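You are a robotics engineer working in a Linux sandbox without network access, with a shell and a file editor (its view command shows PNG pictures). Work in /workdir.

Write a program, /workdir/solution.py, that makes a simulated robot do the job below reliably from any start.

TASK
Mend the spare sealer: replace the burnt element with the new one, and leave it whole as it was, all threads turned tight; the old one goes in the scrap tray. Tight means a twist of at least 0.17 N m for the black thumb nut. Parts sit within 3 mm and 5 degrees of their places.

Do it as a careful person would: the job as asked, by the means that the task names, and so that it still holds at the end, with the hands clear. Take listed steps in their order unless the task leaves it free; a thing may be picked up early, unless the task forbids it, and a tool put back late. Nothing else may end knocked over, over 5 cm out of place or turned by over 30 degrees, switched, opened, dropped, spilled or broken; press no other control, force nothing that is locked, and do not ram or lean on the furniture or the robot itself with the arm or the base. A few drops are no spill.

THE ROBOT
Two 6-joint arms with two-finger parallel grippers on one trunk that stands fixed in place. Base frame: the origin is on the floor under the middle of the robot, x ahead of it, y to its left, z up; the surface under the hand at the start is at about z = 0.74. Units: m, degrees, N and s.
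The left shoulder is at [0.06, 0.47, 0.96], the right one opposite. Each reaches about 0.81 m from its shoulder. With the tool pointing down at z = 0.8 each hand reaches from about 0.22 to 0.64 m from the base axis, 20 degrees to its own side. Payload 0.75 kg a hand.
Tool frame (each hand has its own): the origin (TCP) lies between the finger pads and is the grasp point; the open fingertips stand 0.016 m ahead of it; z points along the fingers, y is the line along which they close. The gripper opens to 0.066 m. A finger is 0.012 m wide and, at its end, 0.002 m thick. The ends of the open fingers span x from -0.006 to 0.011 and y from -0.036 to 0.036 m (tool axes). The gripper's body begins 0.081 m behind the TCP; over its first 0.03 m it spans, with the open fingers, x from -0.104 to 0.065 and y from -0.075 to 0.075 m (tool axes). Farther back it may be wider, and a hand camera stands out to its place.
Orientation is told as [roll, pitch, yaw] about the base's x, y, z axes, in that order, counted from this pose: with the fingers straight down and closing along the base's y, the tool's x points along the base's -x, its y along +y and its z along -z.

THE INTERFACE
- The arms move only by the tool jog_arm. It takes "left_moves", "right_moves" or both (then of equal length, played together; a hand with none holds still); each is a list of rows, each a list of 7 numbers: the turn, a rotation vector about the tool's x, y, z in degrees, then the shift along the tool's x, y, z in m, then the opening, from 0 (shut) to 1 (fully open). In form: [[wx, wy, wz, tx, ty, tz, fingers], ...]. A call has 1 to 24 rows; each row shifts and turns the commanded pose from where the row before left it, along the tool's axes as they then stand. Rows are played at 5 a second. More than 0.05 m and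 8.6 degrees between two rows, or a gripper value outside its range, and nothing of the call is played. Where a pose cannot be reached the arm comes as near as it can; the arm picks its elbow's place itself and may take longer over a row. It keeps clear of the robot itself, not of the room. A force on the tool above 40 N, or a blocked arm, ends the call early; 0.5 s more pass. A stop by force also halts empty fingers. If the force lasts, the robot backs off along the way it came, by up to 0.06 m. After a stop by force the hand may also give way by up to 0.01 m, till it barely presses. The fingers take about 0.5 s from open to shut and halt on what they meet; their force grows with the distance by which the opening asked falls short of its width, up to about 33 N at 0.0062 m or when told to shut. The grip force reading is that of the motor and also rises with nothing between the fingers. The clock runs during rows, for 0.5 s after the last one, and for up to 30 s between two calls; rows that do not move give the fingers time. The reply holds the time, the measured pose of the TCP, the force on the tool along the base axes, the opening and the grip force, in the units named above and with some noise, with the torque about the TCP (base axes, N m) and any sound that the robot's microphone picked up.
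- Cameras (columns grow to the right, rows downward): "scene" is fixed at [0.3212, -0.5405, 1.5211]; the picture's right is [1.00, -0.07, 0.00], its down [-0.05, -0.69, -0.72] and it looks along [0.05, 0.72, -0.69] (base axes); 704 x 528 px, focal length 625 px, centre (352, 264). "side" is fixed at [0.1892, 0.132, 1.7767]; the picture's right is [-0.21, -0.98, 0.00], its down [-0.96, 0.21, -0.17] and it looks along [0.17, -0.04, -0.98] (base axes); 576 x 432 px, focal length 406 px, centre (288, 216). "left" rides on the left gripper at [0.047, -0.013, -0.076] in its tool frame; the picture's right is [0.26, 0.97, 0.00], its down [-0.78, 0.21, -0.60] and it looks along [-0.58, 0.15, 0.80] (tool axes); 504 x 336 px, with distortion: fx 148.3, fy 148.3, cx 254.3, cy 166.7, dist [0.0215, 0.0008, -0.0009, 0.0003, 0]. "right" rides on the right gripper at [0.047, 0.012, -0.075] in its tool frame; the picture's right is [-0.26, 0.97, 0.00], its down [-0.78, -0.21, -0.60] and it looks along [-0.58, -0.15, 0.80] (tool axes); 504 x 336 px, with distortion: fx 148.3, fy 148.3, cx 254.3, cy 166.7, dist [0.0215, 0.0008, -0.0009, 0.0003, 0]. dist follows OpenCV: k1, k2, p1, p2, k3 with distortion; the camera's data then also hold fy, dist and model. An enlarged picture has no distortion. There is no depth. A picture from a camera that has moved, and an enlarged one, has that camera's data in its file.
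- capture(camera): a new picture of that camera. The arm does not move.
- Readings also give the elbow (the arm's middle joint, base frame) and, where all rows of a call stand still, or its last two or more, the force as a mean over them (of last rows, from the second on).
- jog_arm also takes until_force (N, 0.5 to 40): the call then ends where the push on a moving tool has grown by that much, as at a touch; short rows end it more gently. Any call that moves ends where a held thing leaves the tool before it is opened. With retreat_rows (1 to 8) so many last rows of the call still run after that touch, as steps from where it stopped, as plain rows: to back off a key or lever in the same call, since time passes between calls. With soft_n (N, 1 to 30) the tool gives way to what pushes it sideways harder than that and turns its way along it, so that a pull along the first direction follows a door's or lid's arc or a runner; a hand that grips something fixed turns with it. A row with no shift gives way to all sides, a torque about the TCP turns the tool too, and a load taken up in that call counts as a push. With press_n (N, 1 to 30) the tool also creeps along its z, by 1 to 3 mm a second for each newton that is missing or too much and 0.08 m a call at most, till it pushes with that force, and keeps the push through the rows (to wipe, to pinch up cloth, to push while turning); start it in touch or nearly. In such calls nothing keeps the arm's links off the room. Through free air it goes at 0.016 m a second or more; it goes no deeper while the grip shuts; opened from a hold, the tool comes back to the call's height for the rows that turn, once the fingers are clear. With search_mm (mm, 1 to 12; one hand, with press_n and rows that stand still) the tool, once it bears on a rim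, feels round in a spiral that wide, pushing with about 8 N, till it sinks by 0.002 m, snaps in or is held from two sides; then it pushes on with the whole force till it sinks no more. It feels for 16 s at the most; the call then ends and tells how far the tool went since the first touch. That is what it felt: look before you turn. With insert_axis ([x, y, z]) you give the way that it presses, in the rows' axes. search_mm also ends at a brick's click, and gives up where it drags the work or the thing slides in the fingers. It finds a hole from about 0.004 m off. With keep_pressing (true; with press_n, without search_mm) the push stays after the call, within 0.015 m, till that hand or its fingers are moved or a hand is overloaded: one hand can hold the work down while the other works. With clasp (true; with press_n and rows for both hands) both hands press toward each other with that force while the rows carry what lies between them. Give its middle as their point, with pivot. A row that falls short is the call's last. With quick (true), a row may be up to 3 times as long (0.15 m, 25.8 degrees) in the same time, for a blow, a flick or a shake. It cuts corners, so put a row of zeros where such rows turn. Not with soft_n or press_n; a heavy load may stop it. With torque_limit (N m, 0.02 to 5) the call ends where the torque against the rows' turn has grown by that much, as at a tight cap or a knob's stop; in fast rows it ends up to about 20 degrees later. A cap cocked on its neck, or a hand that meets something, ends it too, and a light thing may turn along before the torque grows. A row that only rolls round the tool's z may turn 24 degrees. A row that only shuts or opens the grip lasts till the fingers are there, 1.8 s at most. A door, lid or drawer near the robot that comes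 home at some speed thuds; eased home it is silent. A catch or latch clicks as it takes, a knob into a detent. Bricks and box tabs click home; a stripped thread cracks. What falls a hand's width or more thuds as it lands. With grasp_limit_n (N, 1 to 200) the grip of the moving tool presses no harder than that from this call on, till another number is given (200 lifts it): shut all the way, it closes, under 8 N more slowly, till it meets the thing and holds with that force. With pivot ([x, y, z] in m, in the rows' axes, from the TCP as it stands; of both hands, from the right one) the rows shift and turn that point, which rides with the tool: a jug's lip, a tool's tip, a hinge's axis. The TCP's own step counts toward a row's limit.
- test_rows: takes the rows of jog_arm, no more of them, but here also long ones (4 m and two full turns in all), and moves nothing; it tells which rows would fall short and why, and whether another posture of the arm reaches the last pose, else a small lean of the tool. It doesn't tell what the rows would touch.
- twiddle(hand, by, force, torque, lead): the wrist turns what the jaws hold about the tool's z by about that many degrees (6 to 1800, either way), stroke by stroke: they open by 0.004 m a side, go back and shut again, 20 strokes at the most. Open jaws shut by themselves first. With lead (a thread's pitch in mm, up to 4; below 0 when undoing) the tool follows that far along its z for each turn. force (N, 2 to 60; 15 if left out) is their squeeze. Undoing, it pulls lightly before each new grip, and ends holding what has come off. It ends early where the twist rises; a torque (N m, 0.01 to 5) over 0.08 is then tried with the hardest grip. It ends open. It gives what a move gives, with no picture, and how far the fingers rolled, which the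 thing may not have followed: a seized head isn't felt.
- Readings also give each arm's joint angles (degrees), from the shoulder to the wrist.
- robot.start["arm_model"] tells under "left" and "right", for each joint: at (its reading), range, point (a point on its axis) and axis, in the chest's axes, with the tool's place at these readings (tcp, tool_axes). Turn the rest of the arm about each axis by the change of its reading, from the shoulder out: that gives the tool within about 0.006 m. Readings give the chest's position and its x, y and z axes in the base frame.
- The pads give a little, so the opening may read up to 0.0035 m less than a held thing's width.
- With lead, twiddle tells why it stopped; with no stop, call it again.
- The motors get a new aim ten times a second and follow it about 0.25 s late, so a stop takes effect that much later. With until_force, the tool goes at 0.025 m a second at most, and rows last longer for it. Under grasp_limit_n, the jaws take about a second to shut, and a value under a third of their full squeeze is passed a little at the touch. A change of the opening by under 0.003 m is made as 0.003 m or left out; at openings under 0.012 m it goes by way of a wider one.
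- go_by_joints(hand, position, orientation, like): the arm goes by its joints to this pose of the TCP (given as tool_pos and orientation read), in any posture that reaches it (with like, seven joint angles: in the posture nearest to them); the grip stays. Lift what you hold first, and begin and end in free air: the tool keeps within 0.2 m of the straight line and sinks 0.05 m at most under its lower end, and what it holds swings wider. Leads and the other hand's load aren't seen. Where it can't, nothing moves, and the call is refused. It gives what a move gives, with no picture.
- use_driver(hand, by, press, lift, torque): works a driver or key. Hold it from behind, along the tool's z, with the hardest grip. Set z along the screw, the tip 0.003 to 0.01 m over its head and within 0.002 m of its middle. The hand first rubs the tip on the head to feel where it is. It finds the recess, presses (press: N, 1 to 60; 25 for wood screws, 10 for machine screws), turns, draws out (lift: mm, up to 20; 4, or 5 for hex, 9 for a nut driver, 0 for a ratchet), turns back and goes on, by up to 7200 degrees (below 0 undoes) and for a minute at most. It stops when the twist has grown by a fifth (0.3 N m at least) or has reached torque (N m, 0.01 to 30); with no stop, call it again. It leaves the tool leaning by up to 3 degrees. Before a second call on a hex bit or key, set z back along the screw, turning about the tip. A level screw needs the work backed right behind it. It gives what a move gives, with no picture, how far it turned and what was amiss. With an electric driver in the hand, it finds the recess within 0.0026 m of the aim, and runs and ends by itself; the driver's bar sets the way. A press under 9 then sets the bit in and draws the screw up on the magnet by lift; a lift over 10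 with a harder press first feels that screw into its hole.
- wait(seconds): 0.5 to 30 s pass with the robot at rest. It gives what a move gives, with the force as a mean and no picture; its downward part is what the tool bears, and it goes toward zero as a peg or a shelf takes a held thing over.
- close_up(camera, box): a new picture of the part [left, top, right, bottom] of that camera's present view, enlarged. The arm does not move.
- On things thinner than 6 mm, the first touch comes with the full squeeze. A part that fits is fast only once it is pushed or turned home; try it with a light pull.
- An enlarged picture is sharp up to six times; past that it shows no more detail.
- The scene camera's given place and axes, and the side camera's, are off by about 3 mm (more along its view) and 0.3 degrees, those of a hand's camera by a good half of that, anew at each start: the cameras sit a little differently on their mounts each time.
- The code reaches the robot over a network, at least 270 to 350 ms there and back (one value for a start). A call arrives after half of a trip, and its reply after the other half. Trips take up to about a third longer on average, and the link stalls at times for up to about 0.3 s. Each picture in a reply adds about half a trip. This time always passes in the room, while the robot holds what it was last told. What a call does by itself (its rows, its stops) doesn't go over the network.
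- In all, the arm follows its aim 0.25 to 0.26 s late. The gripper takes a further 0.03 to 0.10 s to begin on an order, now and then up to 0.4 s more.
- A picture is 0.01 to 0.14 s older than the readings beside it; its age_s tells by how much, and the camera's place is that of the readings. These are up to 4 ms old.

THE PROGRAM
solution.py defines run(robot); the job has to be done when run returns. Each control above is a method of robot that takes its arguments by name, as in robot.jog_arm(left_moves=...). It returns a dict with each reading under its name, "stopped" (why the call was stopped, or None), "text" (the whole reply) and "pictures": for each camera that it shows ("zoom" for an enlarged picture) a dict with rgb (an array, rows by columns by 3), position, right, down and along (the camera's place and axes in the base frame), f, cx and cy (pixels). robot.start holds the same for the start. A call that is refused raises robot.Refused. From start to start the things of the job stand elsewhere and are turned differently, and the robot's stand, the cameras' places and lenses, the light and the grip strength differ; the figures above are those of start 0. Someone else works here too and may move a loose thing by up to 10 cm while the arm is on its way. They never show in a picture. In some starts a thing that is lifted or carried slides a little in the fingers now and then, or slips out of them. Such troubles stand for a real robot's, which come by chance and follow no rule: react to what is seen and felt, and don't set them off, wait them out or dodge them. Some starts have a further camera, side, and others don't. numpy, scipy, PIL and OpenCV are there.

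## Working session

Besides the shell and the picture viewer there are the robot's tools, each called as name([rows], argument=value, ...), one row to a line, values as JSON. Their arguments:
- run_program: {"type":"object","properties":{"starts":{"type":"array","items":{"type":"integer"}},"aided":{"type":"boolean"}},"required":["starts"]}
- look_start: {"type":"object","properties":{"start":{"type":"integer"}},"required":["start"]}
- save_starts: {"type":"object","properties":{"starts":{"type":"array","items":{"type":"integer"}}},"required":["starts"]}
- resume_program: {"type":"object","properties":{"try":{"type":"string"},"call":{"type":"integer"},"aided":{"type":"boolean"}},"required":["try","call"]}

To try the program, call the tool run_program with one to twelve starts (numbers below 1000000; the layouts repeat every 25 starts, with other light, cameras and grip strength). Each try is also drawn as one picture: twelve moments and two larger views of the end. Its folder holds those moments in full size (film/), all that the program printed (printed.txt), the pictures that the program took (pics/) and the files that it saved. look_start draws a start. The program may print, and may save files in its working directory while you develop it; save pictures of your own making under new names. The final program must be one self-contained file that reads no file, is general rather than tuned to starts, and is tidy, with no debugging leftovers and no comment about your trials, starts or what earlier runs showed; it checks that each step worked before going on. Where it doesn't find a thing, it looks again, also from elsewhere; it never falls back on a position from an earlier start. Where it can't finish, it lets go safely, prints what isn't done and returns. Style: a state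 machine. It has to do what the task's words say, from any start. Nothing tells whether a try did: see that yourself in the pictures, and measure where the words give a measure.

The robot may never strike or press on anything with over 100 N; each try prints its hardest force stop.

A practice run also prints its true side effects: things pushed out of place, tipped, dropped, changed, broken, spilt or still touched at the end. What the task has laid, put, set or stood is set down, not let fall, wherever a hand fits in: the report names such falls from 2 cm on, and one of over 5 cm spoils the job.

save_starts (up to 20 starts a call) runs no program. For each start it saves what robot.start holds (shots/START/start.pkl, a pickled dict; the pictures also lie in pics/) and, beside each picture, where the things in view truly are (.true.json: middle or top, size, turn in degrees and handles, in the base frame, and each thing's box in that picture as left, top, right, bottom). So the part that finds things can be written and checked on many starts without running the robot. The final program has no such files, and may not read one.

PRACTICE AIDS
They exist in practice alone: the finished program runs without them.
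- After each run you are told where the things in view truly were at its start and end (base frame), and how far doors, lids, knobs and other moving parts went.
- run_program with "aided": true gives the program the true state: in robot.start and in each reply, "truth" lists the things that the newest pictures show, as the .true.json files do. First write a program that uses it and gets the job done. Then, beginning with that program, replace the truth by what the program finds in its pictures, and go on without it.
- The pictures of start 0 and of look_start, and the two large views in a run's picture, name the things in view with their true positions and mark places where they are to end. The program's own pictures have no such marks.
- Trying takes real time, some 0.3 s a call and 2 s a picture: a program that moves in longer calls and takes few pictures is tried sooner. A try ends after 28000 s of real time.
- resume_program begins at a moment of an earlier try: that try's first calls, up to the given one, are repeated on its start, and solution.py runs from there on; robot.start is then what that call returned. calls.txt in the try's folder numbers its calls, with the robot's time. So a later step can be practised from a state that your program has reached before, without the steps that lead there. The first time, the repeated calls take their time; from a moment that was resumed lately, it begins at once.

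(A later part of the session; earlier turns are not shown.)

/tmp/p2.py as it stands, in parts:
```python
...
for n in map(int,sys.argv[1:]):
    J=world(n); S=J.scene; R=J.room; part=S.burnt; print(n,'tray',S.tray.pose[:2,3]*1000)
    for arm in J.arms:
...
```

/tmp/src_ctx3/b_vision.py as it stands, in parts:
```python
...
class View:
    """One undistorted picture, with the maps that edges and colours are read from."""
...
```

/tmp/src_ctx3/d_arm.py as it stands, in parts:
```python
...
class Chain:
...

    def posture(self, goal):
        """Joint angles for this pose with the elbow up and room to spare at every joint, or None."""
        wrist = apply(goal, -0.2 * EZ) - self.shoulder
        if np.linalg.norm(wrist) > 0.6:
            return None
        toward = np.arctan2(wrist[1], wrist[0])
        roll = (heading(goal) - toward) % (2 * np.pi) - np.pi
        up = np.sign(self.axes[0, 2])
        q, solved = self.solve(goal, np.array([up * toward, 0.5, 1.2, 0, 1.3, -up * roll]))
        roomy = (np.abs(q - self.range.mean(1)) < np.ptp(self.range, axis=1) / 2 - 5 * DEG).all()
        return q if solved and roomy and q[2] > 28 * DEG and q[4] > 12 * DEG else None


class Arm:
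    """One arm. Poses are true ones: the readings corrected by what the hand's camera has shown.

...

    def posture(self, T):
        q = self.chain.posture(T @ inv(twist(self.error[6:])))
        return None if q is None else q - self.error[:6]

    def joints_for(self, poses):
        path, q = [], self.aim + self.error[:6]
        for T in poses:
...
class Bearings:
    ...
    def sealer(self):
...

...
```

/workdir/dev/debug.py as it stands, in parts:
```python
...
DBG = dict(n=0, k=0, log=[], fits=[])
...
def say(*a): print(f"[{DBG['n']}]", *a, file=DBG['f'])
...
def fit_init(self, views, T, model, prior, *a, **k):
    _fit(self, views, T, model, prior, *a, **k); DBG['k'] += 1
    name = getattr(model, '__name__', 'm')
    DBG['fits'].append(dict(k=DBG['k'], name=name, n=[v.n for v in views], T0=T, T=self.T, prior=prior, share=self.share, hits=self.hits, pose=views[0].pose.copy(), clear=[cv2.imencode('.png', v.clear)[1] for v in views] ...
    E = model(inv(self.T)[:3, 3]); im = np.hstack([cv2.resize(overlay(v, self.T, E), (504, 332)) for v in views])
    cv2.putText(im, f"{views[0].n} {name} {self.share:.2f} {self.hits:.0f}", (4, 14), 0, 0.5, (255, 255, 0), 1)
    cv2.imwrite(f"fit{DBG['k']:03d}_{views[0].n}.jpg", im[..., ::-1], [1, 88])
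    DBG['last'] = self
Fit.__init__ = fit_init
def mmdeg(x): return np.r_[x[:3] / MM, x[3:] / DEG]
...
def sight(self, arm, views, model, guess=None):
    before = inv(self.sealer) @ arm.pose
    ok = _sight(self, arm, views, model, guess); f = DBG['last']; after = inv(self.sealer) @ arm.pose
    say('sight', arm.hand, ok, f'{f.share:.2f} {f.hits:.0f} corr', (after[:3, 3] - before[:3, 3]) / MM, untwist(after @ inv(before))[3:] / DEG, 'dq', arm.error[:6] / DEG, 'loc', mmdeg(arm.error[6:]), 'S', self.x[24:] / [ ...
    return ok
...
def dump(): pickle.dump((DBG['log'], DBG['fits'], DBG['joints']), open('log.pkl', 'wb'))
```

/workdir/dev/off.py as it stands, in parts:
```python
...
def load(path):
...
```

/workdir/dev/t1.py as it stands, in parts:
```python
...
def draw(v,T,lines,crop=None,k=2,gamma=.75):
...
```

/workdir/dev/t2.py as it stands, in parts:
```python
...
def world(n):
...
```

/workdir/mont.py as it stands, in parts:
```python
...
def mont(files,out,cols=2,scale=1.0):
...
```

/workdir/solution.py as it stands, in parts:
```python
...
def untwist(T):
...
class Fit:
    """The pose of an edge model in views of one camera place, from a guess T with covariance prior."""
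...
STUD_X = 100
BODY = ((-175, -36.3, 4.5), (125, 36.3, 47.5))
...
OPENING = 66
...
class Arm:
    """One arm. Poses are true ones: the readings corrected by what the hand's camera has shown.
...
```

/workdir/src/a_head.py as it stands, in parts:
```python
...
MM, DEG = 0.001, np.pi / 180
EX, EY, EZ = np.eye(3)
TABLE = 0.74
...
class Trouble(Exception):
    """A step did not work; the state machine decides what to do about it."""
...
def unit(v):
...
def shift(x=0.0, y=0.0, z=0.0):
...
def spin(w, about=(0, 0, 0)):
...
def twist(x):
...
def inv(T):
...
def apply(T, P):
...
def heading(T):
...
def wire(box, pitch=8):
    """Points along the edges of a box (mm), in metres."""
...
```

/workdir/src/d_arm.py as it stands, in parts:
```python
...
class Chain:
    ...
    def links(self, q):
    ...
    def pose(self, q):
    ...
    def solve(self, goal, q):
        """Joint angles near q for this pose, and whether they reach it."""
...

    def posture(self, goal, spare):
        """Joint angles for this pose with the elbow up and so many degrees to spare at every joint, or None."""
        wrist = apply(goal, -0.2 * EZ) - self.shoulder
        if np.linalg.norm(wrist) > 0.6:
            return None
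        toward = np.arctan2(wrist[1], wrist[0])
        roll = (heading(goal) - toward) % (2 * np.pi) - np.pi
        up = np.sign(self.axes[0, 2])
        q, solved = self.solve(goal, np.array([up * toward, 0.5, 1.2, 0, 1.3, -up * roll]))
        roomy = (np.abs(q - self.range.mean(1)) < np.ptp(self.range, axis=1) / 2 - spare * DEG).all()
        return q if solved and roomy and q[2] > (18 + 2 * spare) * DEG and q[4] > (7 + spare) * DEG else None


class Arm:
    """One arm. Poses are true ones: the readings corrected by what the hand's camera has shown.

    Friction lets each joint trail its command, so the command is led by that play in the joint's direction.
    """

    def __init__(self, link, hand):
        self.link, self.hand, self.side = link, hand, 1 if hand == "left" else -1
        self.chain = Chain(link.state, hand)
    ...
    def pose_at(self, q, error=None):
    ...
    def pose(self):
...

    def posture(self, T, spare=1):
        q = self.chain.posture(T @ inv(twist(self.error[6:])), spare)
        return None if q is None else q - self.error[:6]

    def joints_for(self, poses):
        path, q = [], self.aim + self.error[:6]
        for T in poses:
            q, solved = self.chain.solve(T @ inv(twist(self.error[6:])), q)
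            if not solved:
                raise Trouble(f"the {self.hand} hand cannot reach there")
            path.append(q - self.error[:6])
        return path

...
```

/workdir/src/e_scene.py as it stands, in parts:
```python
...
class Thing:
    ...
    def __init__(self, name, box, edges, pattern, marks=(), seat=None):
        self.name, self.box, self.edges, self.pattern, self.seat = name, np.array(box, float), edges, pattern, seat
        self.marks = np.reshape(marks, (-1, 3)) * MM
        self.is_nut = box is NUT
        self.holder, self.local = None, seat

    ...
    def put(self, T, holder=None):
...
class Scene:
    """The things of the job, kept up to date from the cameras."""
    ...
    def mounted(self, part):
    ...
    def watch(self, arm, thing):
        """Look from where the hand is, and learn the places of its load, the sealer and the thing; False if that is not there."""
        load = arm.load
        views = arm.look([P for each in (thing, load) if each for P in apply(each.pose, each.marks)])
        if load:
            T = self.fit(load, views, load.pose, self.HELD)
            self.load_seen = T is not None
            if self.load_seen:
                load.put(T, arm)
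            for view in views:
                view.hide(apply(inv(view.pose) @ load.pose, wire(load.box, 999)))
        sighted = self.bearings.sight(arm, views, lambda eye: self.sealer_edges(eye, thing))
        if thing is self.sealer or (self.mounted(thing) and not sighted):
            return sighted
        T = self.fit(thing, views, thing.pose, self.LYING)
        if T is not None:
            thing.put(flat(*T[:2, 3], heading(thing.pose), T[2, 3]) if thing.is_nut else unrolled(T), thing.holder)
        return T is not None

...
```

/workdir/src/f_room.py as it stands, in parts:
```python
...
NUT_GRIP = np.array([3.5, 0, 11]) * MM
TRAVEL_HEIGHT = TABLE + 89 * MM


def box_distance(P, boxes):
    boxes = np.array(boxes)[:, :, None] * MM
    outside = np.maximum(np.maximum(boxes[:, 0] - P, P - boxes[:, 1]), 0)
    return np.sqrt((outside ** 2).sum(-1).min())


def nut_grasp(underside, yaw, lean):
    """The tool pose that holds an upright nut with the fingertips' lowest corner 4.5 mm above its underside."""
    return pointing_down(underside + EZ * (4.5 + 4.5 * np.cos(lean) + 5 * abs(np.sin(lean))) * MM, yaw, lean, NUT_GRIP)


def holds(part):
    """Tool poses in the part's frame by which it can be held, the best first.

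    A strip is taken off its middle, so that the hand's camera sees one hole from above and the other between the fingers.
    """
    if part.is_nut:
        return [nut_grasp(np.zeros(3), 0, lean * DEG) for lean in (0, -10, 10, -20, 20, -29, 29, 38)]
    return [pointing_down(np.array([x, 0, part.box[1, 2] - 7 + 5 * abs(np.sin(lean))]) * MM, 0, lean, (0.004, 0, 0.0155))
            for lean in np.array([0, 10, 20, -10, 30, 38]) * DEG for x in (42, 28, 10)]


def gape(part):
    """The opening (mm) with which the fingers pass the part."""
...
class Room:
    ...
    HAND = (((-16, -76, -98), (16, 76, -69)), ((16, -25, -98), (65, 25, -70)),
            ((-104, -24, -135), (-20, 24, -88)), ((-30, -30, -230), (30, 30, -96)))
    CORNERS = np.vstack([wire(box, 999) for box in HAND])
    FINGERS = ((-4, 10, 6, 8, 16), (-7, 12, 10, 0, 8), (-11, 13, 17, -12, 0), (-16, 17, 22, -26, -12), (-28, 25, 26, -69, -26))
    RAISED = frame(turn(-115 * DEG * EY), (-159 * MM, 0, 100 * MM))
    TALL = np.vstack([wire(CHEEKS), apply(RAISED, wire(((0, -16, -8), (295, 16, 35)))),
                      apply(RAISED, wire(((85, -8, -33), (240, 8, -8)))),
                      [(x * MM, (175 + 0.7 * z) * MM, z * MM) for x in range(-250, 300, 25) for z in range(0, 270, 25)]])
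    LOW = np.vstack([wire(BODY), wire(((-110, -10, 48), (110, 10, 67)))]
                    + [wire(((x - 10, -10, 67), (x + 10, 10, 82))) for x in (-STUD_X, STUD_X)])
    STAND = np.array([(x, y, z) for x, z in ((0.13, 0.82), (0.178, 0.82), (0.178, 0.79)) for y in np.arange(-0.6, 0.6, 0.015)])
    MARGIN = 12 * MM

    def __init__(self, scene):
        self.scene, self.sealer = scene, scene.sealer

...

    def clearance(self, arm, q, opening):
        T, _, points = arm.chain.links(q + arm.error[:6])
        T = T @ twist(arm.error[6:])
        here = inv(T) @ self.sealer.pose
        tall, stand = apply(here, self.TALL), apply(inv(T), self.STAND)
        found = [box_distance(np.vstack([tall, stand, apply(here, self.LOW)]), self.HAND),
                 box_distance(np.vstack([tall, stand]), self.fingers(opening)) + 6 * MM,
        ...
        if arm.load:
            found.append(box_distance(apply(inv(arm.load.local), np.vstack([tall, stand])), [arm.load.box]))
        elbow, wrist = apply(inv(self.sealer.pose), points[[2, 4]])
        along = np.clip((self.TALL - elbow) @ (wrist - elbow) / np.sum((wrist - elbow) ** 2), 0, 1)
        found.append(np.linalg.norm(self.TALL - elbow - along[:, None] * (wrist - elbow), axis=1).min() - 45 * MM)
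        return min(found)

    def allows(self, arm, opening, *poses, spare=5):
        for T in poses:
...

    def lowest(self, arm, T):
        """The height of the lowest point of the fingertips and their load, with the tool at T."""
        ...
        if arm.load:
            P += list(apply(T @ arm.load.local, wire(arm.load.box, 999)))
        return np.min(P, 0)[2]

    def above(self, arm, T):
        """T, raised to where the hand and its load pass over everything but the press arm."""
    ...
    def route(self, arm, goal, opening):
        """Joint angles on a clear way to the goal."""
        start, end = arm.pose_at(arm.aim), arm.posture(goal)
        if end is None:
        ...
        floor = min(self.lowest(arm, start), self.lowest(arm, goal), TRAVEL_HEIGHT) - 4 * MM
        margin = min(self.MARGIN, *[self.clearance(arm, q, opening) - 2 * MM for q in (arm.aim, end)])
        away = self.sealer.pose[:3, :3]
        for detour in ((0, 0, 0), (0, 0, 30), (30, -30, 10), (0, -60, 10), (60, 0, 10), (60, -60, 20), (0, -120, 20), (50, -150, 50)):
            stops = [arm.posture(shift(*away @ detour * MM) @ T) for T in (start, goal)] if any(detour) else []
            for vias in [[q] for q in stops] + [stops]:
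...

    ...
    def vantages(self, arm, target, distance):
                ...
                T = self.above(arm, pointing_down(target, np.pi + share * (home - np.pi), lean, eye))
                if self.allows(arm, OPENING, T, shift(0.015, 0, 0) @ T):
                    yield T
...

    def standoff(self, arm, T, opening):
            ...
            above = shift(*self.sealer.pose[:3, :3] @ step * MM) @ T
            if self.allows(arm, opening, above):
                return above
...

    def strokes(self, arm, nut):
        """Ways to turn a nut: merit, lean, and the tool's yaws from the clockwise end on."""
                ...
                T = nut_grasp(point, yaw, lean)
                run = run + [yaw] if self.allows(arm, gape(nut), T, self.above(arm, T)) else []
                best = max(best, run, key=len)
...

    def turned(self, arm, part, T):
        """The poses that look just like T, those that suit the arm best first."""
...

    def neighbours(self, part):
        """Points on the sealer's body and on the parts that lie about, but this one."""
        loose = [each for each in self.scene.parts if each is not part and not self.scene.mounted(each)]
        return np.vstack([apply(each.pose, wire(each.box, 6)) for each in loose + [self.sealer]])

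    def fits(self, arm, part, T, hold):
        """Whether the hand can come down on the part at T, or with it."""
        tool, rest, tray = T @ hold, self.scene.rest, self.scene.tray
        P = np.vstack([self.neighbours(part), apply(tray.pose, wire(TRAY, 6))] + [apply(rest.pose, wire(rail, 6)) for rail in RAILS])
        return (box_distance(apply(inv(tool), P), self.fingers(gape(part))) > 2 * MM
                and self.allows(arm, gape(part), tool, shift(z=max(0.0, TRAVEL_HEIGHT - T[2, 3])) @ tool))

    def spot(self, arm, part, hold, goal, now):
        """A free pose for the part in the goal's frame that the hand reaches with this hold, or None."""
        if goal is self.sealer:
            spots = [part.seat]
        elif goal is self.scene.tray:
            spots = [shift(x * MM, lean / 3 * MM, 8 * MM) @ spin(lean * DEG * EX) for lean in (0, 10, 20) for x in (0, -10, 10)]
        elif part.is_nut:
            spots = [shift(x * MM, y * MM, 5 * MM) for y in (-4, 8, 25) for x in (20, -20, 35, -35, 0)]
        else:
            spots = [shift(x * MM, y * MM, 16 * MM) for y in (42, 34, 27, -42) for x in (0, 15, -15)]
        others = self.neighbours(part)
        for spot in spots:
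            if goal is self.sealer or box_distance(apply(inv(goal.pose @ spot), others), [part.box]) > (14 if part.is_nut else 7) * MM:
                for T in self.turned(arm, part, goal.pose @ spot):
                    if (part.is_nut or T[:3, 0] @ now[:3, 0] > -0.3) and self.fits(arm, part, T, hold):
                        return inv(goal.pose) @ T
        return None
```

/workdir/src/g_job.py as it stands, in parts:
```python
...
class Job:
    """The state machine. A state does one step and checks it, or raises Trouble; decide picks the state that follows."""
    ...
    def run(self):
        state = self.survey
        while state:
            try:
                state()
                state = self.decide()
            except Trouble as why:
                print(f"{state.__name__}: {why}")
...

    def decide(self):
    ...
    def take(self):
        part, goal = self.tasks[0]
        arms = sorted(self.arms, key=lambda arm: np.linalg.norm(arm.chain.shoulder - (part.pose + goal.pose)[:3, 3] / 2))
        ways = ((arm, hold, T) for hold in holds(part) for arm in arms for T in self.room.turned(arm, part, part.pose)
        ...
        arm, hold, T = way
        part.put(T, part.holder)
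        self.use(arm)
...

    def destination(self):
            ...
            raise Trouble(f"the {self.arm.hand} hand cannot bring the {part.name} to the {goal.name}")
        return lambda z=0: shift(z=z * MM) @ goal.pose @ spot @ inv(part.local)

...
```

```bash
cd /workdir; cat > /tmp/f.py <<'E'
exec(open('dev/t2.py').read())
ims=[]
for n,cam in((0,'side'),(3,'side'),(0,'scene'),(4,'scene')):
    J=world(n); v=View(J.link.robot.start['pictures'][cam]); T=inv(v.pose); L=[]
    for a in J.arms:
        Tt,ax,P=a.chain.links(a.joints); L.append((np.vstack([P,Tt[:3,3]])/MM,(0,255,0)))
        if n==0 and cam=='side': print(a.hand,P*1000,ax,a.joints/DEG,a.chain.range/DEG)
        d=unit(P[4]-P[2]); s=ax[2]; u=np.cross(d,s)
        for k in(0,.5,1): L.append(([(P[2]+k*(P[4]-P[2])+.045*(np.cos(t)*s+np.sin(t)*u))/MM for t in np.linspace(0,6.29,30)],(255,255,0)))
    Q=apply(J.scene.sealer.pose,J.room.TALL)/MM
    L+=[([p,p+.3],(255,0,255)) for p in Q]
    ims.append(draw(v,T,L,None,2,.5)[:860,:1150])
mont(ims,'/tmp/a.png',2,.8)
E
python /tmp/f.py
```

```text
left [[  60.   469.9  912. ]
 [  60.   469.9  960.1]
 [ 101.7  436.7 1261.3]
 [ 258.   312.  1259.8]
 [ 336.2  249.6 1259. ]
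 [ 334.6  251.1 1154.3]] [[ 0.   0.  -1. ]
 [ 0.6  0.8  0. ]
 [ 0.6  0.8 -0. ]
 [-0.8  0.6  0. ]
 [ 0.6  0.8  0. ]
 [ 0.  -0.   1. ]] [38.6 -1.2 91.6 -0.1 90.7 38.3] [[-175.  175.]
 [-104.   70.]
 [   2.  178.]
 [-175.  175.]
 [-105.  126.]
 [-175.  175.]]
right [[  60.  -470.1  912.1]
 [  60.  -470.1  960.1]
 [ 181.2 -292.9 1178. ]
 [ 294.1 -127.9 1172.2]
 [ 350.5  -45.5 1169.2]
 [ 349.   -47.6 1064.5]] [[ 0.   0.   1. ]
 [-0.8  0.6  0. ]
 [-0.8  0.6 -0. ]
 [ 0.6  0.8 -0. ]
 [-0.8  0.6  0. ]
 [-0.  -0.  -1. ]] [55.6 33.3 58.3  0.  89.8 55.2] [[-175.  175.]
 [-104.   70.]
 [   2.  178.]
 [-175.  175.]
 [-105.  126.]
 [-175.  175.]]
```

View /tmp/a.png

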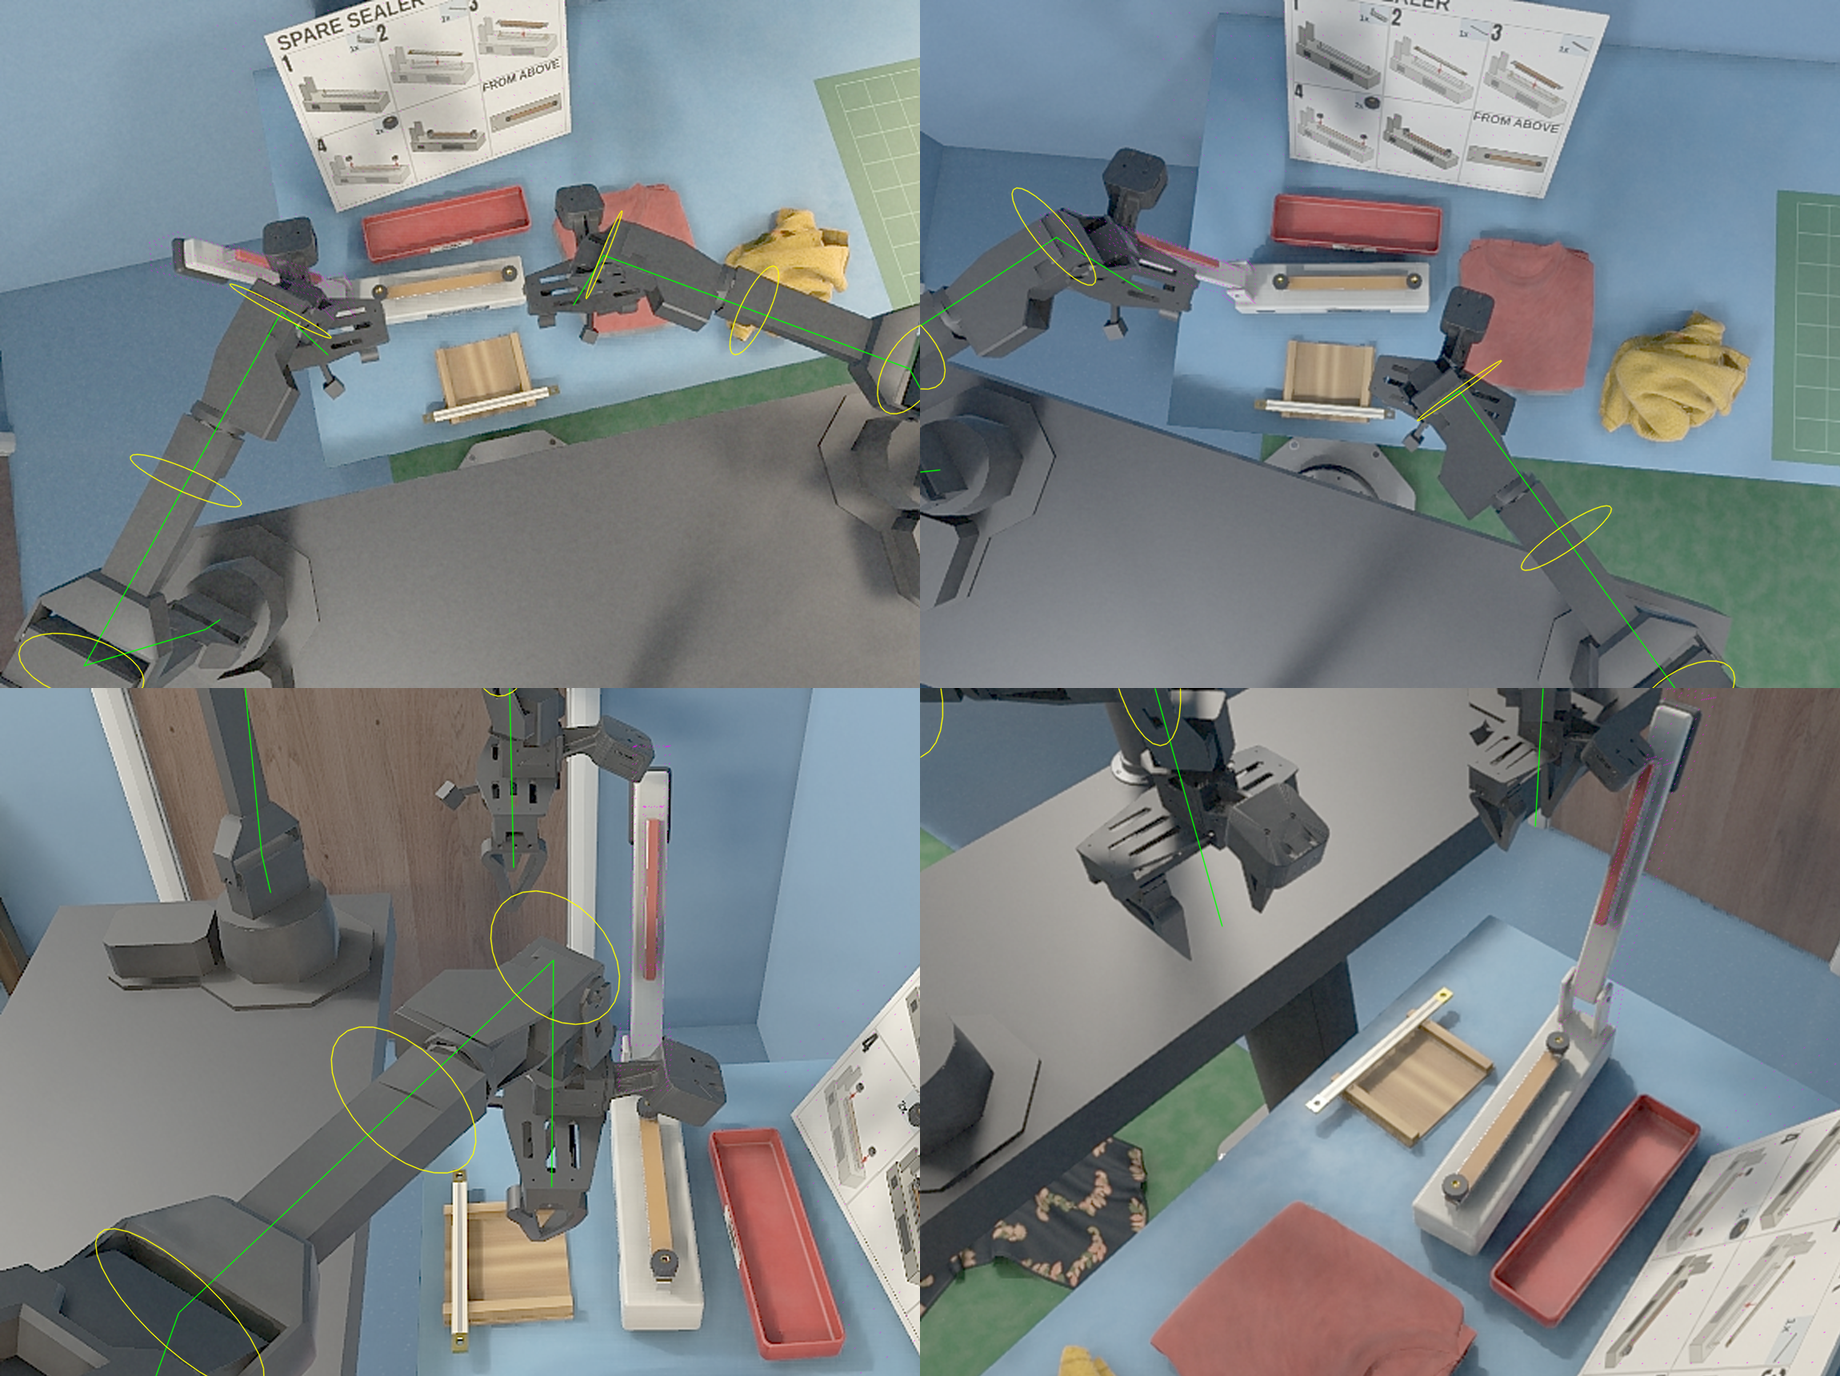

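```bash
cd /workdir; python - <<'E'
s=open('src/f_room.py').read()
s=s.replace('''        T, _, points = arm.chain.links(q + arm.error[:6])
''','''        T, axes, points = arm.chain.links(q + arm.error[:6])
''')
s=s.replace('''        elbow, wrist = apply(inv(self.sealer.pose), points[[2, 4]])
        along = np.clip((self.TALL - elbow) @ (wrist - elbow) / np.sum((wrist - elbow) ** 2), 0, 1)
        found.append(np.linalg.norm(self.TALL - elbow - along[:, None] * (wrist - elbow), axis=1).min() - 45 * MM)
        return min(found)
''','''        _, shoulder, elbow, middle, wrist, _ = points
        motor, tall = -arm.side * 11 * MM * axes[4], apply(self.sealer.pose, self.TALL)
        links = ((shoulder, elbow, 45), (elbow, elbow + 0.15 * (middle - elbow), 48), (elbow, middle, 28), (middle + motor, wrist + motor, 38))
        return min(found + [line_distance(tall, a, b) - radius * MM for a, b, radius in links])
''')
s=s.replace('''def nut_grasp(''','''def line_distance(P, a, b):
    along = np.clip((P - a) @ (b - a) / np.sum((b - a) ** 2), 0, 1)
    return np.linalg.norm(P - a - along[:, None] * (b - a), axis=1).min()


def nut_grasp(''')
s=s.replace('''    LOW = np.vstack([wire(BODY), wire(((-110, -10, 48), (110, 10, 67)))]
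                    + [wire(((x - 10, -10, 67), (x + 10, 10, 82))) for x in (-STUD_X, STUD_X)])
''','''    BARE = np.vstack([wire(BODY), wire(((-110, -5, 48), (110, 5, 60)))] + [wire(((x - 2, -2, 60), (x + 2, 2, 78))) for x in (-STUD_X, STUD_X)])
''')
s=s.replace('''        found = [box_distance(np.vstack([tall, stand, apply(here, self.LOW)]), self.HAND),''','''        low = [self.BARE] + [apply(part.seat, part.wire) for part in self.scene.parts if self.scene.mounted(part)]
        found = [box_distance(np.vstack([tall, stand, apply(here, np.vstack(low))]), self.HAND),''')
s=s.replace("apply(each.pose, wire(each.box, 6))","apply(each.pose, each.wire)").replace("apply(tray.pose, wire(TRAY, 6))","apply(tray.pose, tray.wire)")
s=s.replace("wire(arm.load.box, 999)","arm.load.corners")
open('src/f_room.py','w').write(s)
s=open('src/e_scene.py').read()
s=s.replace('''        self.is_nut = box is NUT
''','''        self.wire, self.corners, self.is_nut = wire(box), wire(box, 999), box is NUT
''').replace("wire(load.box, 999)","load.corners")
open('src/e_scene.py','w').write(s)
E
sed -i 's/part=S.burnt;/part=S.burnt; [p.put(shift(z=-1)) for p in S.nuts+[S.cover]];/' /tmp/p2.py
python /tmp/p2.py 0 2 3 4 5 > /tmp/o1 & python /tmp/p2.py 7 8 9 10 > /tmp/o2; wait; echo "merit lean u roll z elbow clear finger"; cat /tmp/o1 /tmp/o2 | grep -v ' 0 \[\]'
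```

```text
merit lean u roll z elbow clear finger
0 tray [568.  77.]
   l 10 23 [(11, 10, 70, 8, 10, 52, 23, 6), (9, 20, 40, 8, 10, 54, 22, 5), (9, 20, 10, 8, 10, 45, 24, 5)]
   l 20 28 [(13, 20, 40, 8, 20, 55, 25, 9), (13, 10, 70, 8, 20, 54, 28, 9), (11, 30, -15, 8, 20, 50, 24, 8)]
   r 20 3 [(3, 30, 70, 15, 20, 34, 26, 3), (1, 40, 70, 15, 20, 46, 18, 2), (0, 20, 70, 22, 20, 31, 12, 3)]
2 tray [584.  77.]
   l 10 2 [(3, 0, 70, 8, 10, 34, 16, 6), (0, 10, 40, 8, 10, 38, 12, 6), (-1, 20, -15, 15, 10, 41, 11, 4)]
   l 20 6 [(5, 10, 40, 8, 20, 40, 17, 9), (4, 0, 70, 8, 20, 35, 20, 9), (3, 0, 70, 15, 20, 49, 15, 7)]
3 tray [577.  73.]
   l 20 0 [(-1, -10, 70, 15, 20, 28, 11, 7), (-1, 0, 40, 15, 20, 34, 11, 7)]
4 tray [593. -93.]
   r 10 16 [(8, 30, 70, 0, 10, 44, 25, 5), (5, 30, 10, 8, 10, 45, 17, 5), (5, 20, 40, 8, 10, 44, 17, 5)]
   r 20 28 [(11, 40, 70, 0, 20, 50, 26, 10), (9, 40, 40, 0, 20, 45, 23, 10), (9, 20, 40, 8, 20, 45, 22, 9)]
5 tray [589.  31.]
   l 10 2 [(6, 10, 70, 15, 10, 39, 19, 4), (3, 20, 40, 15, 10, 42, 15, 4), (0, 10, 40, 22, 10, 39, 12, 3)]
   l 20 5 [(7, 10, 70, 15, 20, 42, 19, 7), (6, 20, 40, 15, 20, 44, 18, 7), (2, 30, -15, 15, 20, 33, 19, 4)]
   r 10 0 [(-2, 30, 70, 15, 10, 36, 20, 1)]
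   r 20 3 [(4, 30, 70, 15, 20, 40, 29, 3), (2, 20, 70, 22, 20, 42, 15, 3), (1, 40, 70, 15, 20, 48, 18, 2)]
7 tray [586.  46.]
   l 10 2 [(2, 10, 40, 15, 10, 31, 16, 4), (1, 0, 70, 22, 10, 43, 13, 3), (-1, 10, 10, 22, 10, 32, 11, 3)]
   l 20 3 [(4, 20, 10, 15, 20, 38, 16, 6), (4, 10, 40, 15, 20, 35, 22, 7), (2, 0, 70, 15, 20, 31, 23, 7)]
   r 20 3 [(5, 40, 70, 8, 20, 38, 21, 5), (4, 30, 70, 15, 20, 40, 16, 3), (1, 40, 70, 15, 20, 49, 13, 2)]
8 tray [549. 117.]
   l 10 27 [(9, 10, -15, 8, 10, 47, 23, 6), (8, -10, 70, 8, 10, 51, 20, 5), (7, 0, 40, 8, 10, 54, 19, 6)]
   l 20 27 [(12, -10, 70, 8, 20, 52, 24, 9), (11, 0, 40, 8, 20, 55, 23, 9), (10, 10, -15, 8, 20, 48, 26, 9)]
9 tray [592. 149.]
   l 10 18 [(10, 0, 70, 8, 10, 55, 22, 6), (9, 10, 10, 8, 10, 47, 22, 6), (8, 20, -15, 8, 10, 51, 20, 5)]
   l 20 21 [(14, 0, 70, 8, 20, 56, 26, 9), (12, 20, -15, 8, 20, 52, 24, 9), (10, 10, 40, 8, 20, 59, 22, 9)]
10 tray [585. 123.]
   l 10 11 [(7, 10, 10, 15, 10, 52, 20, 4), (7, 0, 40, 15, 10, 49, 22, 4), (7, -10, 70, 15, 10, 45, 19, 4)]
   l 20 12 [(10, 0, 40, 15, 20, 51, 22, 7), (9, 10, 10, 15, 20, 53, 21, 7), (9, -10, 70, 15, 20, 47, 21, 7)]
```

```bash
cd /workdir; python - <<'E'
s=open('src/d_arm.py').read()
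a=s.index("    def posture(self, goal, spare):"); b=s.index("class Arm:")
s=s[:a]+'''    def posture(self, goal):
        """Joint angles for this pose with the elbow up, and the degrees to spare at the tightest joint (below 0: none)."""
        wrist = apply(goal, -0.2 * EZ) - self.shoulder
        beyond = (np.linalg.norm(wrist) - 0.61) / MM
        if beyond > 0:
            return None, -10 - beyond / 5
        toward = np.arctan2(wrist[1], wrist[0])
        roll = (heading(goal) - toward) % (2 * np.pi) - np.pi
        up = np.sign(self.axes[0, 2])
        q, solved = self.solve(goal, np.array([up * toward, 0.5, 1.2, 0, 1.3, -up * roll]))
        spare = min(*(q - self.range[:, 0]), *(self.range[:, 1] - q), (q[2] - 18 * DEG) / 2, q[4] - 7 * DEG)
        return (q, spare / DEG) if solved else (None, -10)


'''+s[b:]
a=s.index("    def posture(self, T, spare=1):"); b=s.index("    def joints_for")
s=s[:a]+'''    def posture(self, T):
        """Joint angles for this true pose, or None, and the degrees to spare."""
        q, spare = self.chain.posture(T @ inv(twist(self.error[6:])))
        return q - self.error[:6] if spare > 0 else None, spare

'''+s[b:]
open('src/d_arm.py','w').write(s)

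s=open('src/f_room.py').read()
a=s.index("    def allows("); b=s.index("    def lowest(")
s=s[:a]+'''    def margin(self, arm, opening, *poses):
        """The room (mm) that the arm has at these poses; a degree that a joint has to spare counts as about 2 mm."""
        found = []
        for T in poses:
            q, spare = arm.posture(T)
            if q is None:
                return 2 * spare
            found += [2 + 2 * spare, self.clearance(arm, q, opening) / MM]
        return min(found)

'''+s[b:]
s=s.replace("    MARGIN = 12 * MM\n","")
s=s.replace("TRAVEL_HEIGHT = TABLE + 89 * MM\n",'''TRAVEL_HEIGHT = TABLE + 89 * MM
ROOMY, CRAMPED = 12, 4


def pick(options):
    """Of tuples that begin with a margin: the first roomy one, or else the best; None if even that is cramped."""
    best = None
    for option in filter(None, options):
        if option[0] >= ROOMY:
            return option
        if option[0] > (best[0] if best else CRAMPED):
            best = option
    return best
''')
s=s.replace("start, end = arm.pose_at(arm.aim), arm.posture(goal)","start, end = arm.pose_at(arm.aim), arm.posture(goal)[0]")
s=s.replace("min(self.MARGIN, *[","min(ROOMY * MM, *[")
s=s.replace("@ T) for T in (start, goal)]","@ T)[0] for T in (start, goal)]")
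s=s.replace("if self.allows(arm, OPENING, T, shift(0.015, 0, 0) @ T):","if self.margin(arm, OPENING, T, shift(0.015, 0, 0) @ T) > ROOMY:")
s=s.replace("if self.allows(arm, opening, above):","if self.margin(arm, opening, above) > ROOMY:")
s=s.replace("if self.allows(arm, gape(nut), T, self.above(arm, T)) else []","if self.margin(arm, gape(nut), T, self.above(arm, T)) > ROOMY else []")
s=s.replace("for lean in np.array([0, 10, 20, -10, 30, 38]) * DEG for x in (42, 28, 10)]","for xs in ((42, 28), (12, 60)) for lean in np.array([0, 10, 20, -10, 30, 38]) * DEG for x in xs]")
a=s.index("    def neighbours(")
s=s[:a]+'''    def neighbours(self, part):
        """Points on the sealer's body and on the parts that lie about, but this one."""
        loose = [each for each in self.scene.parts if each is not part and not self.scene.mounted(each)]
        return np.vstack([apply(each.pose, each.wire) for each in loose + [self.sealer]])

    def access(self, arm, part, T, hold):
        """The margin with which the hand comes down on the part at T, or with it."""
        tool, rest, tray = T @ hold, self.scene.rest, self.scene.tray
        P = np.vstack([self.neighbours(part), apply(tray.pose, tray.wire), apply(rest.pose, self.RAILS)])
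        fingers = box_distance(apply(inv(tool), P), self.fingers(gape(part) - 4)) / MM
        return min(3 * fingers + 1, self.margin(arm, gape(part), tool, shift(z=max(0.0, TRAVEL_HEIGHT - T[2, 3])) @ tool))

    def spot(self, arm, part, hold, goal, now):
        """The margin and the pose, in the goal's frame, of a free spot for the part that suits this hold; or None."""
        if goal is self.scene.tray:
            return self.tray_spot(arm, part, hold, now)
        if goal is self.sealer:
            spots = [part.seat]
        else:
            xs, ys, z = ((20, -20, 35, -35, 0), (-4, 8, 25), 5) if part.is_nut else ((0, 15, -15), (42, 34, 27, -42), 16)
            others, apart = self.neighbours(part), (14 if part.is_nut else 7) * MM
            spots = [shift(x * MM, y * MM, z * MM) for y in ys for x in xs]
            spots = [T for T in spots if box_distance(apply(inv(goal.pose @ T), others), [part.box]) > apart]
        return pick((self.access(arm, part, T, hold), inv(goal.pose) @ T) for spot in spots
                    for T in self.turned(arm, part, goal.pose @ spot) if part.is_nut or T[:3, 0] @ now[:3, 0] > -0.3)

    def tray_spot(self, arm, part, hold, now):
        """The tray lies at the edge of the reach, so search for the tilt and the least height that get the strip into it."""
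        tray = self.scene.tray
        facing = np.eye(4) if tray.pose[:3, 0] @ now[:3, 0] > 0 else spin(np.pi * EZ)

        def rate(p):
            T = twist(np.r_[p[:2] * MM, 0, p[3:] * DEG]) @ facing
            corners = apply(T, part.corners) / MM
            T = shift(z=(8 + abs(p[2]) - corners[:, 2].min()) * MM) @ T
            inside = (np.array([132, 34.5]) - np.abs(corners[:, :2])).min()
            fall = T[2, 3] / MM - 4
            return min(self.access(arm, part, tray.pose @ T, hold), 1.5 * inside, 20) - 0.2 * fall - max(0, fall - 17) / 3, T

        chance, p = np.random.default_rng(0), np.array([0.0, 2, 3, 8, 0, 0])
        best = rate(p)
        for width in np.geomspace(8, 1, 150):
            q = p + width * chance.normal(size=6) * (1, 1, 1, 1, 0.4, 0.4)
            other = rate(q)
            if other[0] > best[0]:
                p, best = q, other
            if best[0] < -6 * width:
                break
        return pick([best])
'''
s=s.replace("    STAND = np","    RAILS = np.vstack([wire(rail, 6) for rail in RAILS])\n    STAND = np")
open('src/f_room.py','w').write(s)

s=open('src/g_job.py').read()
a=s.index("        arms = sorted(self.arms, key=lambda arm: np.linalg.norm(arm.chain.shoulder"); b=s.index("        part.put(T, part.holder)")
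s=s[:a]+'''        way = pick(self.room.ways(self.arms, part, goal))
        if way is None:
            raise Trouble(f"no hand can bring the {part.name} to the {goal.name}")
        _, arm, hold, T = way
'''+s[b:]
s=s.replace("goal.pose @ spot @ inv(part.local)","goal.pose @ spot[1] @ inv(part.local)")
open('src/g_job.py','w').write(s)
open('src/f_room.py','a').write('''
    def ways(self, arms, part, goal):
        """Ways to take the part so that it can be brought to the goal: margin, arm, hold, and the part's pose turned to suit."""
        arms = sorted(arms, key=lambda arm: np.linalg.norm(arm.chain.shoulder - (part.pose + goal.pose)[:3, 3] / 2))
        for hold in holds(part):
            for arm in arms:
                start = pick((self.access(arm, part, T, hold), T) for T in self.turned(arm, part, part.pose))
                end = start and self.spot(arm, part, hold, goal, start[1])
                if end:
                    yield min(start[0], end[0]), arm, hold, start[1]
''')
E
cat > /tmp/p.py <<'E'
exec(open('dev/t2.py').read())
for n in map(int,sys.argv[1:]):
    J=world(n); S=J.scene; R=J.room; row=f'{n:2d} '; t=time.time()
    for part,goal in J.tasks:
        if part.is_nut and goal is S.rest:
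            options = sorted([(*each, arm) for arm in J.arms for each in R.strokes(arm, part)], key=lambda each: -each[0])
            for k,(m,lean,yaws,arm) in enumerate(options):
                hold=nut_grasp(np.zeros(3),0,lean); spot=R.spot(arm,part,hold,goal,part.pose)
                if spot is not None: break
            spot=spot[1]; row+=f'{arm.hand[0]}{lean/DEG:.0f}/{np.ptp(yaws)/DEG:.0f}#{k}|'
        else:
            way = pick(R.ways(J.arms,part,goal))
            if way is None: row+='NONE | '; part.put(goal.pose,goal); continue
            m,arm,hold,T=way; spot=R.spot(arm,part,hold,goal,T)[1]
            row+=f'{arm.hand[0]}{np.arcsin(-hold[0,2])/DEG+.01:.0f} m{m:.0f} u{apply(hold,(.004,0,.0155))[0]/MM:.0f} '
            if goal is S.tray: row+=f'{spot[:3,3]/MM} {np.arcsin(spot[2,:2])/DEG}'
            row+='|'
        part.put(goal.pose@spot,goal)
    print(row,f'{time.time()-t:.0f}s',flush=True)
E
python /tmp/p.py 0 1 2 3 4 5 > /tmp/o1 & python /tmp/p.py 6 7 8 9 10 11 > /tmp/o2; wait; cat /tmp/o1 /tmp/o2
```

```text
 0 l20/150#0|l-29/119#0|l0 m30 u42 |l0 m17 u42 [ 2.1  6.  17.4] [ -3.8 -14.1]|l0 m13 u42 |l0 m30 u42 |l-10 m12 u1 |l-10 m17 u1 | 9s
 1 r0/175#0|r42/88#0|r0 m31 u42 |r0 m18 u42 [ 3.7 10.  12.4] [-1.1 16.6]|r0 m19 u42 |r0 m31 u42 |l-10 m13 u1 |r0 m51 u0 | 9s
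 2 r20/150#0|l-20/100#0|l0 m26 u42 |l0 m14 u42 [-0.2  5.5 26.7] [ -9.1 -11.3]|l0 m14 u28 |l0 m26 u42 |l-10 m12 u1 |r-10 m12 u1 | 8s
 3 r20/138#0|l-20/106#0|l0 m30 u42 |l10 m12 u42 [11.  15.6 20.6] [  5.  -23.5]|l0 m16 u28 |l0 m30 u42 |l-10 m12 u1 |r-10 m15 u1 | 9s
 4 r0/175#0|r29/75#0|r0 m37 u42 |r0 m14 u42 [ 8.4 10.1 22. ] [ 0.2 17.9]|r0 m26 u42 |r0 m37 u42 |r-10 m16 u1 |r0 m45 u0 | 7s
 5 r10/175#0|l-20/106#0|l0 m28 u42 |l10 m15 u42 [-8.3  4.8 23.4] [ -6.1 -19. ]|l0 m16 u42 |l0 m28 u42 |l-10 m13 u1 |r0 m13 u0 | 7s
 6 r0/175#0|r42/94#0|r0 m37 u42 |r0 m19 u42 [ 2.7  5.1 10.7] [0.8 6.7]|r0 m18 u42 |r0 m37 u42 |r-20 m12 u2 |r0 m61 u0 | 6s
 7 r10/175#1|l-20/106#0|l0 m25 u42 |l0 m13 u42 [-8.6  3.3 28.2] [ -9.  -18.9]|l0 m22 u42 |l0 m25 u42 |l-10 m13 u1 |r-10 m19 u1 | 7s
 8 r20/150#0|l-29/119#0|l0 m28 u42 |l0 m19 u42 [ 3.7  4.9 10.5] [ 0.7 -8.2]|l0 m25 u42 |l0 m28 u42 |l-10 m12 u1 |l-10 m14 u1 | 7s
 9 l29/125#0|l-29/119#0|l0 m29 u42 |l0 m19 u42 [-2.7  1.5  9.7] [-0.2 -6.7]|l0 m13 u42 |l0 m29 u42 |l-10 m13 u1 |l-10 m16 u1 | 6s
10 l29/113#0|l-29/119#0|l0 m16 u42 |l0 m18 u42 [ 2.8  6.1 12.8] [ -1.  -16.6]|l0 m17 u42 |l0 m16 u42 |l-10 m13 u1 |l-20 m15 u2 | 6s
11 r0/175#0|r42/94#0|r0 m37 u42 |r0 m18 u42 [ 3.2  9.  12.6] [-1.1 16.9]|r0 m22 u42 |r0 m37 u42 |r-10 m13 u1 |r0 m55 u0 | 6s
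```

```bash
cd /workdir; python - <<'E'
s=open('src/f_room.py').read()
s=s.replace('''            return min(self.access(arm, part, tray.pose @ T, hold), 1.5 * inside, 20) - 0.2 * fall - max(0, fall - 17) / 3, T''','''            margin = min(self.access(arm, part, tray.pose @ T, hold), 1.5 * inside, 2 * (42 - fall), 20)
            return margin - 0.15 * fall - np.clip(fall - 15, 0, 7), T''')
open('src/f_room.py','w').write(s)
s=open('dev/debug.py').read()
s=s.replace("self.sealer)","self.sealer.pose)")
s=s.replace('''    E = model(inv(self.T)[:3, 3]); im =''','''    self.dbg = (views, model, name); DBG['last'] = self
def save_fit(self, tag):
    views, model, name = self.dbg; name = tag
    DBG['fits'].append(dict(name=name, n=[v.n for v in views], T=self.T, share=self.share, hits=self.hits, pose=views[0].pose.copy(), clear=[cv2.imencode('.png', v.clear)[1] for v in views]))
    E = model(inv(self.T)[:3, 3]); im =''')
a=s.index("    DBG['fits'].append(dict(k="); b=s.index("    self.dbg =")
s=s[:a]+s[b:]
s=s.replace('''f"fit{DBG['k']:03d}_{views[0].n}.jpg", im[..., ::-1], [1, 88])
    DBG['last'] = self''','''f"fit{views[0].n:04d}_{tag.split()[0]}.jpg", im[..., ::-1], [1, 88])''')
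s=s.replace('''    say('sight', arm.hand, ok, f'{f.share:.2f} {f.hits:.0f} corr', (after[:3, 3] - before[:3, 3]) / MM, untwist(after @ inv(before))[3:] / DEG, 'dq', arm.error[:6] / DEG, 'loc', mmdeg(arm.error[6:]), 'S', self.x[24:] / [MM, MM, DEG])''','''    save_fit(f, 'sealer'); say('  sight', arm.hand, ok, f'{f.share:.2f} {f.hits:.0f} corr', r1((after[:3, 3] - before[:3, 3]) / MM), r1(untwist(after @ inv(before))[3:] / DEG), 'S', r1(self.x[24:] / [MM, MM, DEG]))''')
s+='''
def r1(x): return '(' + ' '.join(f'{v:.1f}' for v in x) + ')'
_sfit = Scene.fit
def sfit(self, thing, views, T, prior):
    made = []; init = Fit.__init__
    def spy(f, *a, **k): init(f, *a, **k); made.append(f)
    Fit.__init__ = spy
    try: out = _sfit(self, thing, views, T, prior)
    finally: Fit.__init__ = init
    f = max(made, key=lambda f: f.hits); save_fit(f, thing.name); P = views[0].pose @ f.T
    say('  see', thing.name, 'held' if isinstance(thing.holder, Arm) else '', out is not None, f'{f.share:.2f} {f.hits:.0f} n{len(made)} moved', r1(mmdeg(untwist(inv(T) @ P))), 'sd', r1(mmdeg(np.sqrt(np.diag(f.cov)))[:3]), 'onS', r1((inv(self.sealer.pose) @ P)[:3, 3] / MM))
    return out
Scene.fit = sfit
def brief(): return '; '.join(f"{t['name'].split()[-1] if 'element' not in t['name'] else t['name'][:3]} {r1(np.array(t['centre']) / MM)} {t.get('yaw')} {t.get('tilt')}" for t in DBG.get('truth', []) if 'centre' in t and any(k in t['name'] for k in ('nut', 'cover', 'element')))
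def snapshot(job):
    s = job.scene; T = [s.sealer, s.rest, s.tray] + s.parts; H = [None] + job.arms + T
    return dict(x=s.bearings.x, P=s.bearings.P, seen=s.bearings.seen_at, things=[(H.index(t.holder), t.local) for t in T], left=len(job.tasks), arm=job.arms.index(job.arm),
                arms=[dict(mount=a.mount, told_mount=a.told_mount, error=a.error, opening=a.opening, bias=a.bias, aim=a.aim, way=a.way, command=a.command, load=H.index(a.load)) for a in job.arms], missing=[H.index(t) for t in job.missing])
def wrap(name):
    f = getattr(Job, name)
    def g(self):
        say('STATE', name, [(p.name, g.name) for p, g in self.tasks[:1]], f"t={self.link.state['time_s']:.0f}")
        if self.surveyed and not self.uncalibrated: pickle.dump(snapshot(self), open(f"snap{DBG['n']:04d}.pkl", 'wb'))
        if name == DBG.get('stop') or len(self.tasks) == DBG.get('stop'): raise KeyboardInterrupt
        try: f(self)
        except Trouble as e: say('TROUBLE', e); raise
        finally:
            if DBG.get('truth'): say('  truth', brief())
    g.__name__ = name; setattr(Job, name, g)
for name in 'survey calibrate search undo take set_down fit tighten back_off inspect give_up'.split():
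    if hasattr(Job, name): wrap(name)
def run(robot):
    import traceback
    try:
        if 'SNAP' in globals():
            import base64
            d = pickle.loads(base64.b64decode(SNAP)); DBG['n'] = SNAP_N
            robot.start['arm_model'] = d['arm_model']; keep = Arm.anchor; Arm.anchor = lambda self: None
            robot.start['pictures'] = {**{k: dict(v, rgb=np.zeros(v['rgb'], np.uint8)) for k, v in d['pictures'].items()}}
            job = Job(robot); Arm.anchor = keep; s = job.scene; T = [s.sealer, s.rest, s.tray] + s.parts; H = [None] + job.arms + T
            s.bearings.x, s.bearings.P, s.bearings.seen_at = d['x'], d['P'], d['seen']
            for t, (h, l) in zip(T, d['things']): t.holder, t.local = H[h], l
            for a, v in zip(job.arms, d['arms']): a.__dict__.update(v); a.load = H[v['load']]
            job.tasks = job.tasks[len(job.tasks) - d['left']:]; job.arm = job.arms[d['arm']]; job.surveyed, job.uncalibrated, job.missing = True, [], [H[i] for i in d['missing']]
        else:
            pickle.dump(dict(arm_model=robot.start['arm_model'], pictures={k: dict(v, rgb=v['rgb'].shape) for k, v in robot.start['pictures'].items()}), open('start.pkl', 'wb'))
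            job = Job(robot)
        (EXPERIMENT if 'EXPERIMENT' in globals() else Job.run)(job)
    except KeyboardInterrupt: pass
    except Exception: say(traceback.format_exc()); print(traceback.format_exc()[-400:])
    finally: dump(); say('END')
'''
open('dev/debug.py','w').write(s)
s=open('src/g_job.py').read()
s=s.replace("        state = self.survey\n","        state = self.decide()\n")
open('src/g_job.py','w').write(s)
open('mk.py','w').write('''#!/usr/bin/env python
"""mk.py [run call] [extra.py] [stop=..]: build the debug solution, optionally resuming from a snapshot"""
import sys,glob,pickle,base64,os
src=''.join(open(f).read() for f in sorted(glob.glob('/workdir/src/*.py')))
a=sys.argv[1:]
if a[:1]==['final']: open('/workdir/solution.py','w').write(src); sys.exit()
src+=open('/workdir/dev/debug.py').read()
if a and a[0].startswith('runs/'):
    d=pickle.load(open(f'{a[0]}/snap{int(a[1]):04d}.pkl','rb')); st=a[0]+'/start.pkl'
    if not os.path.exists(st): st=sorted(glob.glob('runs/*_'+a[0].split('_')[-1]+'/start.pkl'))[-1]
    d.update(pickle.load(open(st,'rb')))
    src+=f"\\nSNAP_N={int(a[1])}\\nSNAP={base64.b64encode(pickle.dumps(d))!r}\\n"; a=a[2:]
for x in a:
    src+=f"\\nDBG['{x.split('=')[0]}']={x.split('=')[1]}\\n" if '=' in x else '\\n'+open(x).read()
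open('/workdir/solution.py','w').write(src); compile(src,'s','exec')
''')
E
chmod +x mk.py; ./mk.py && python -c "
import importlib.util as u; s=u.spec_from_file_location('s','solution.py'); m=u.module_from_spec(s); s.loader.exec_module(m); print('ok')"; rm -f dbg.txt
```

```text
ok
```

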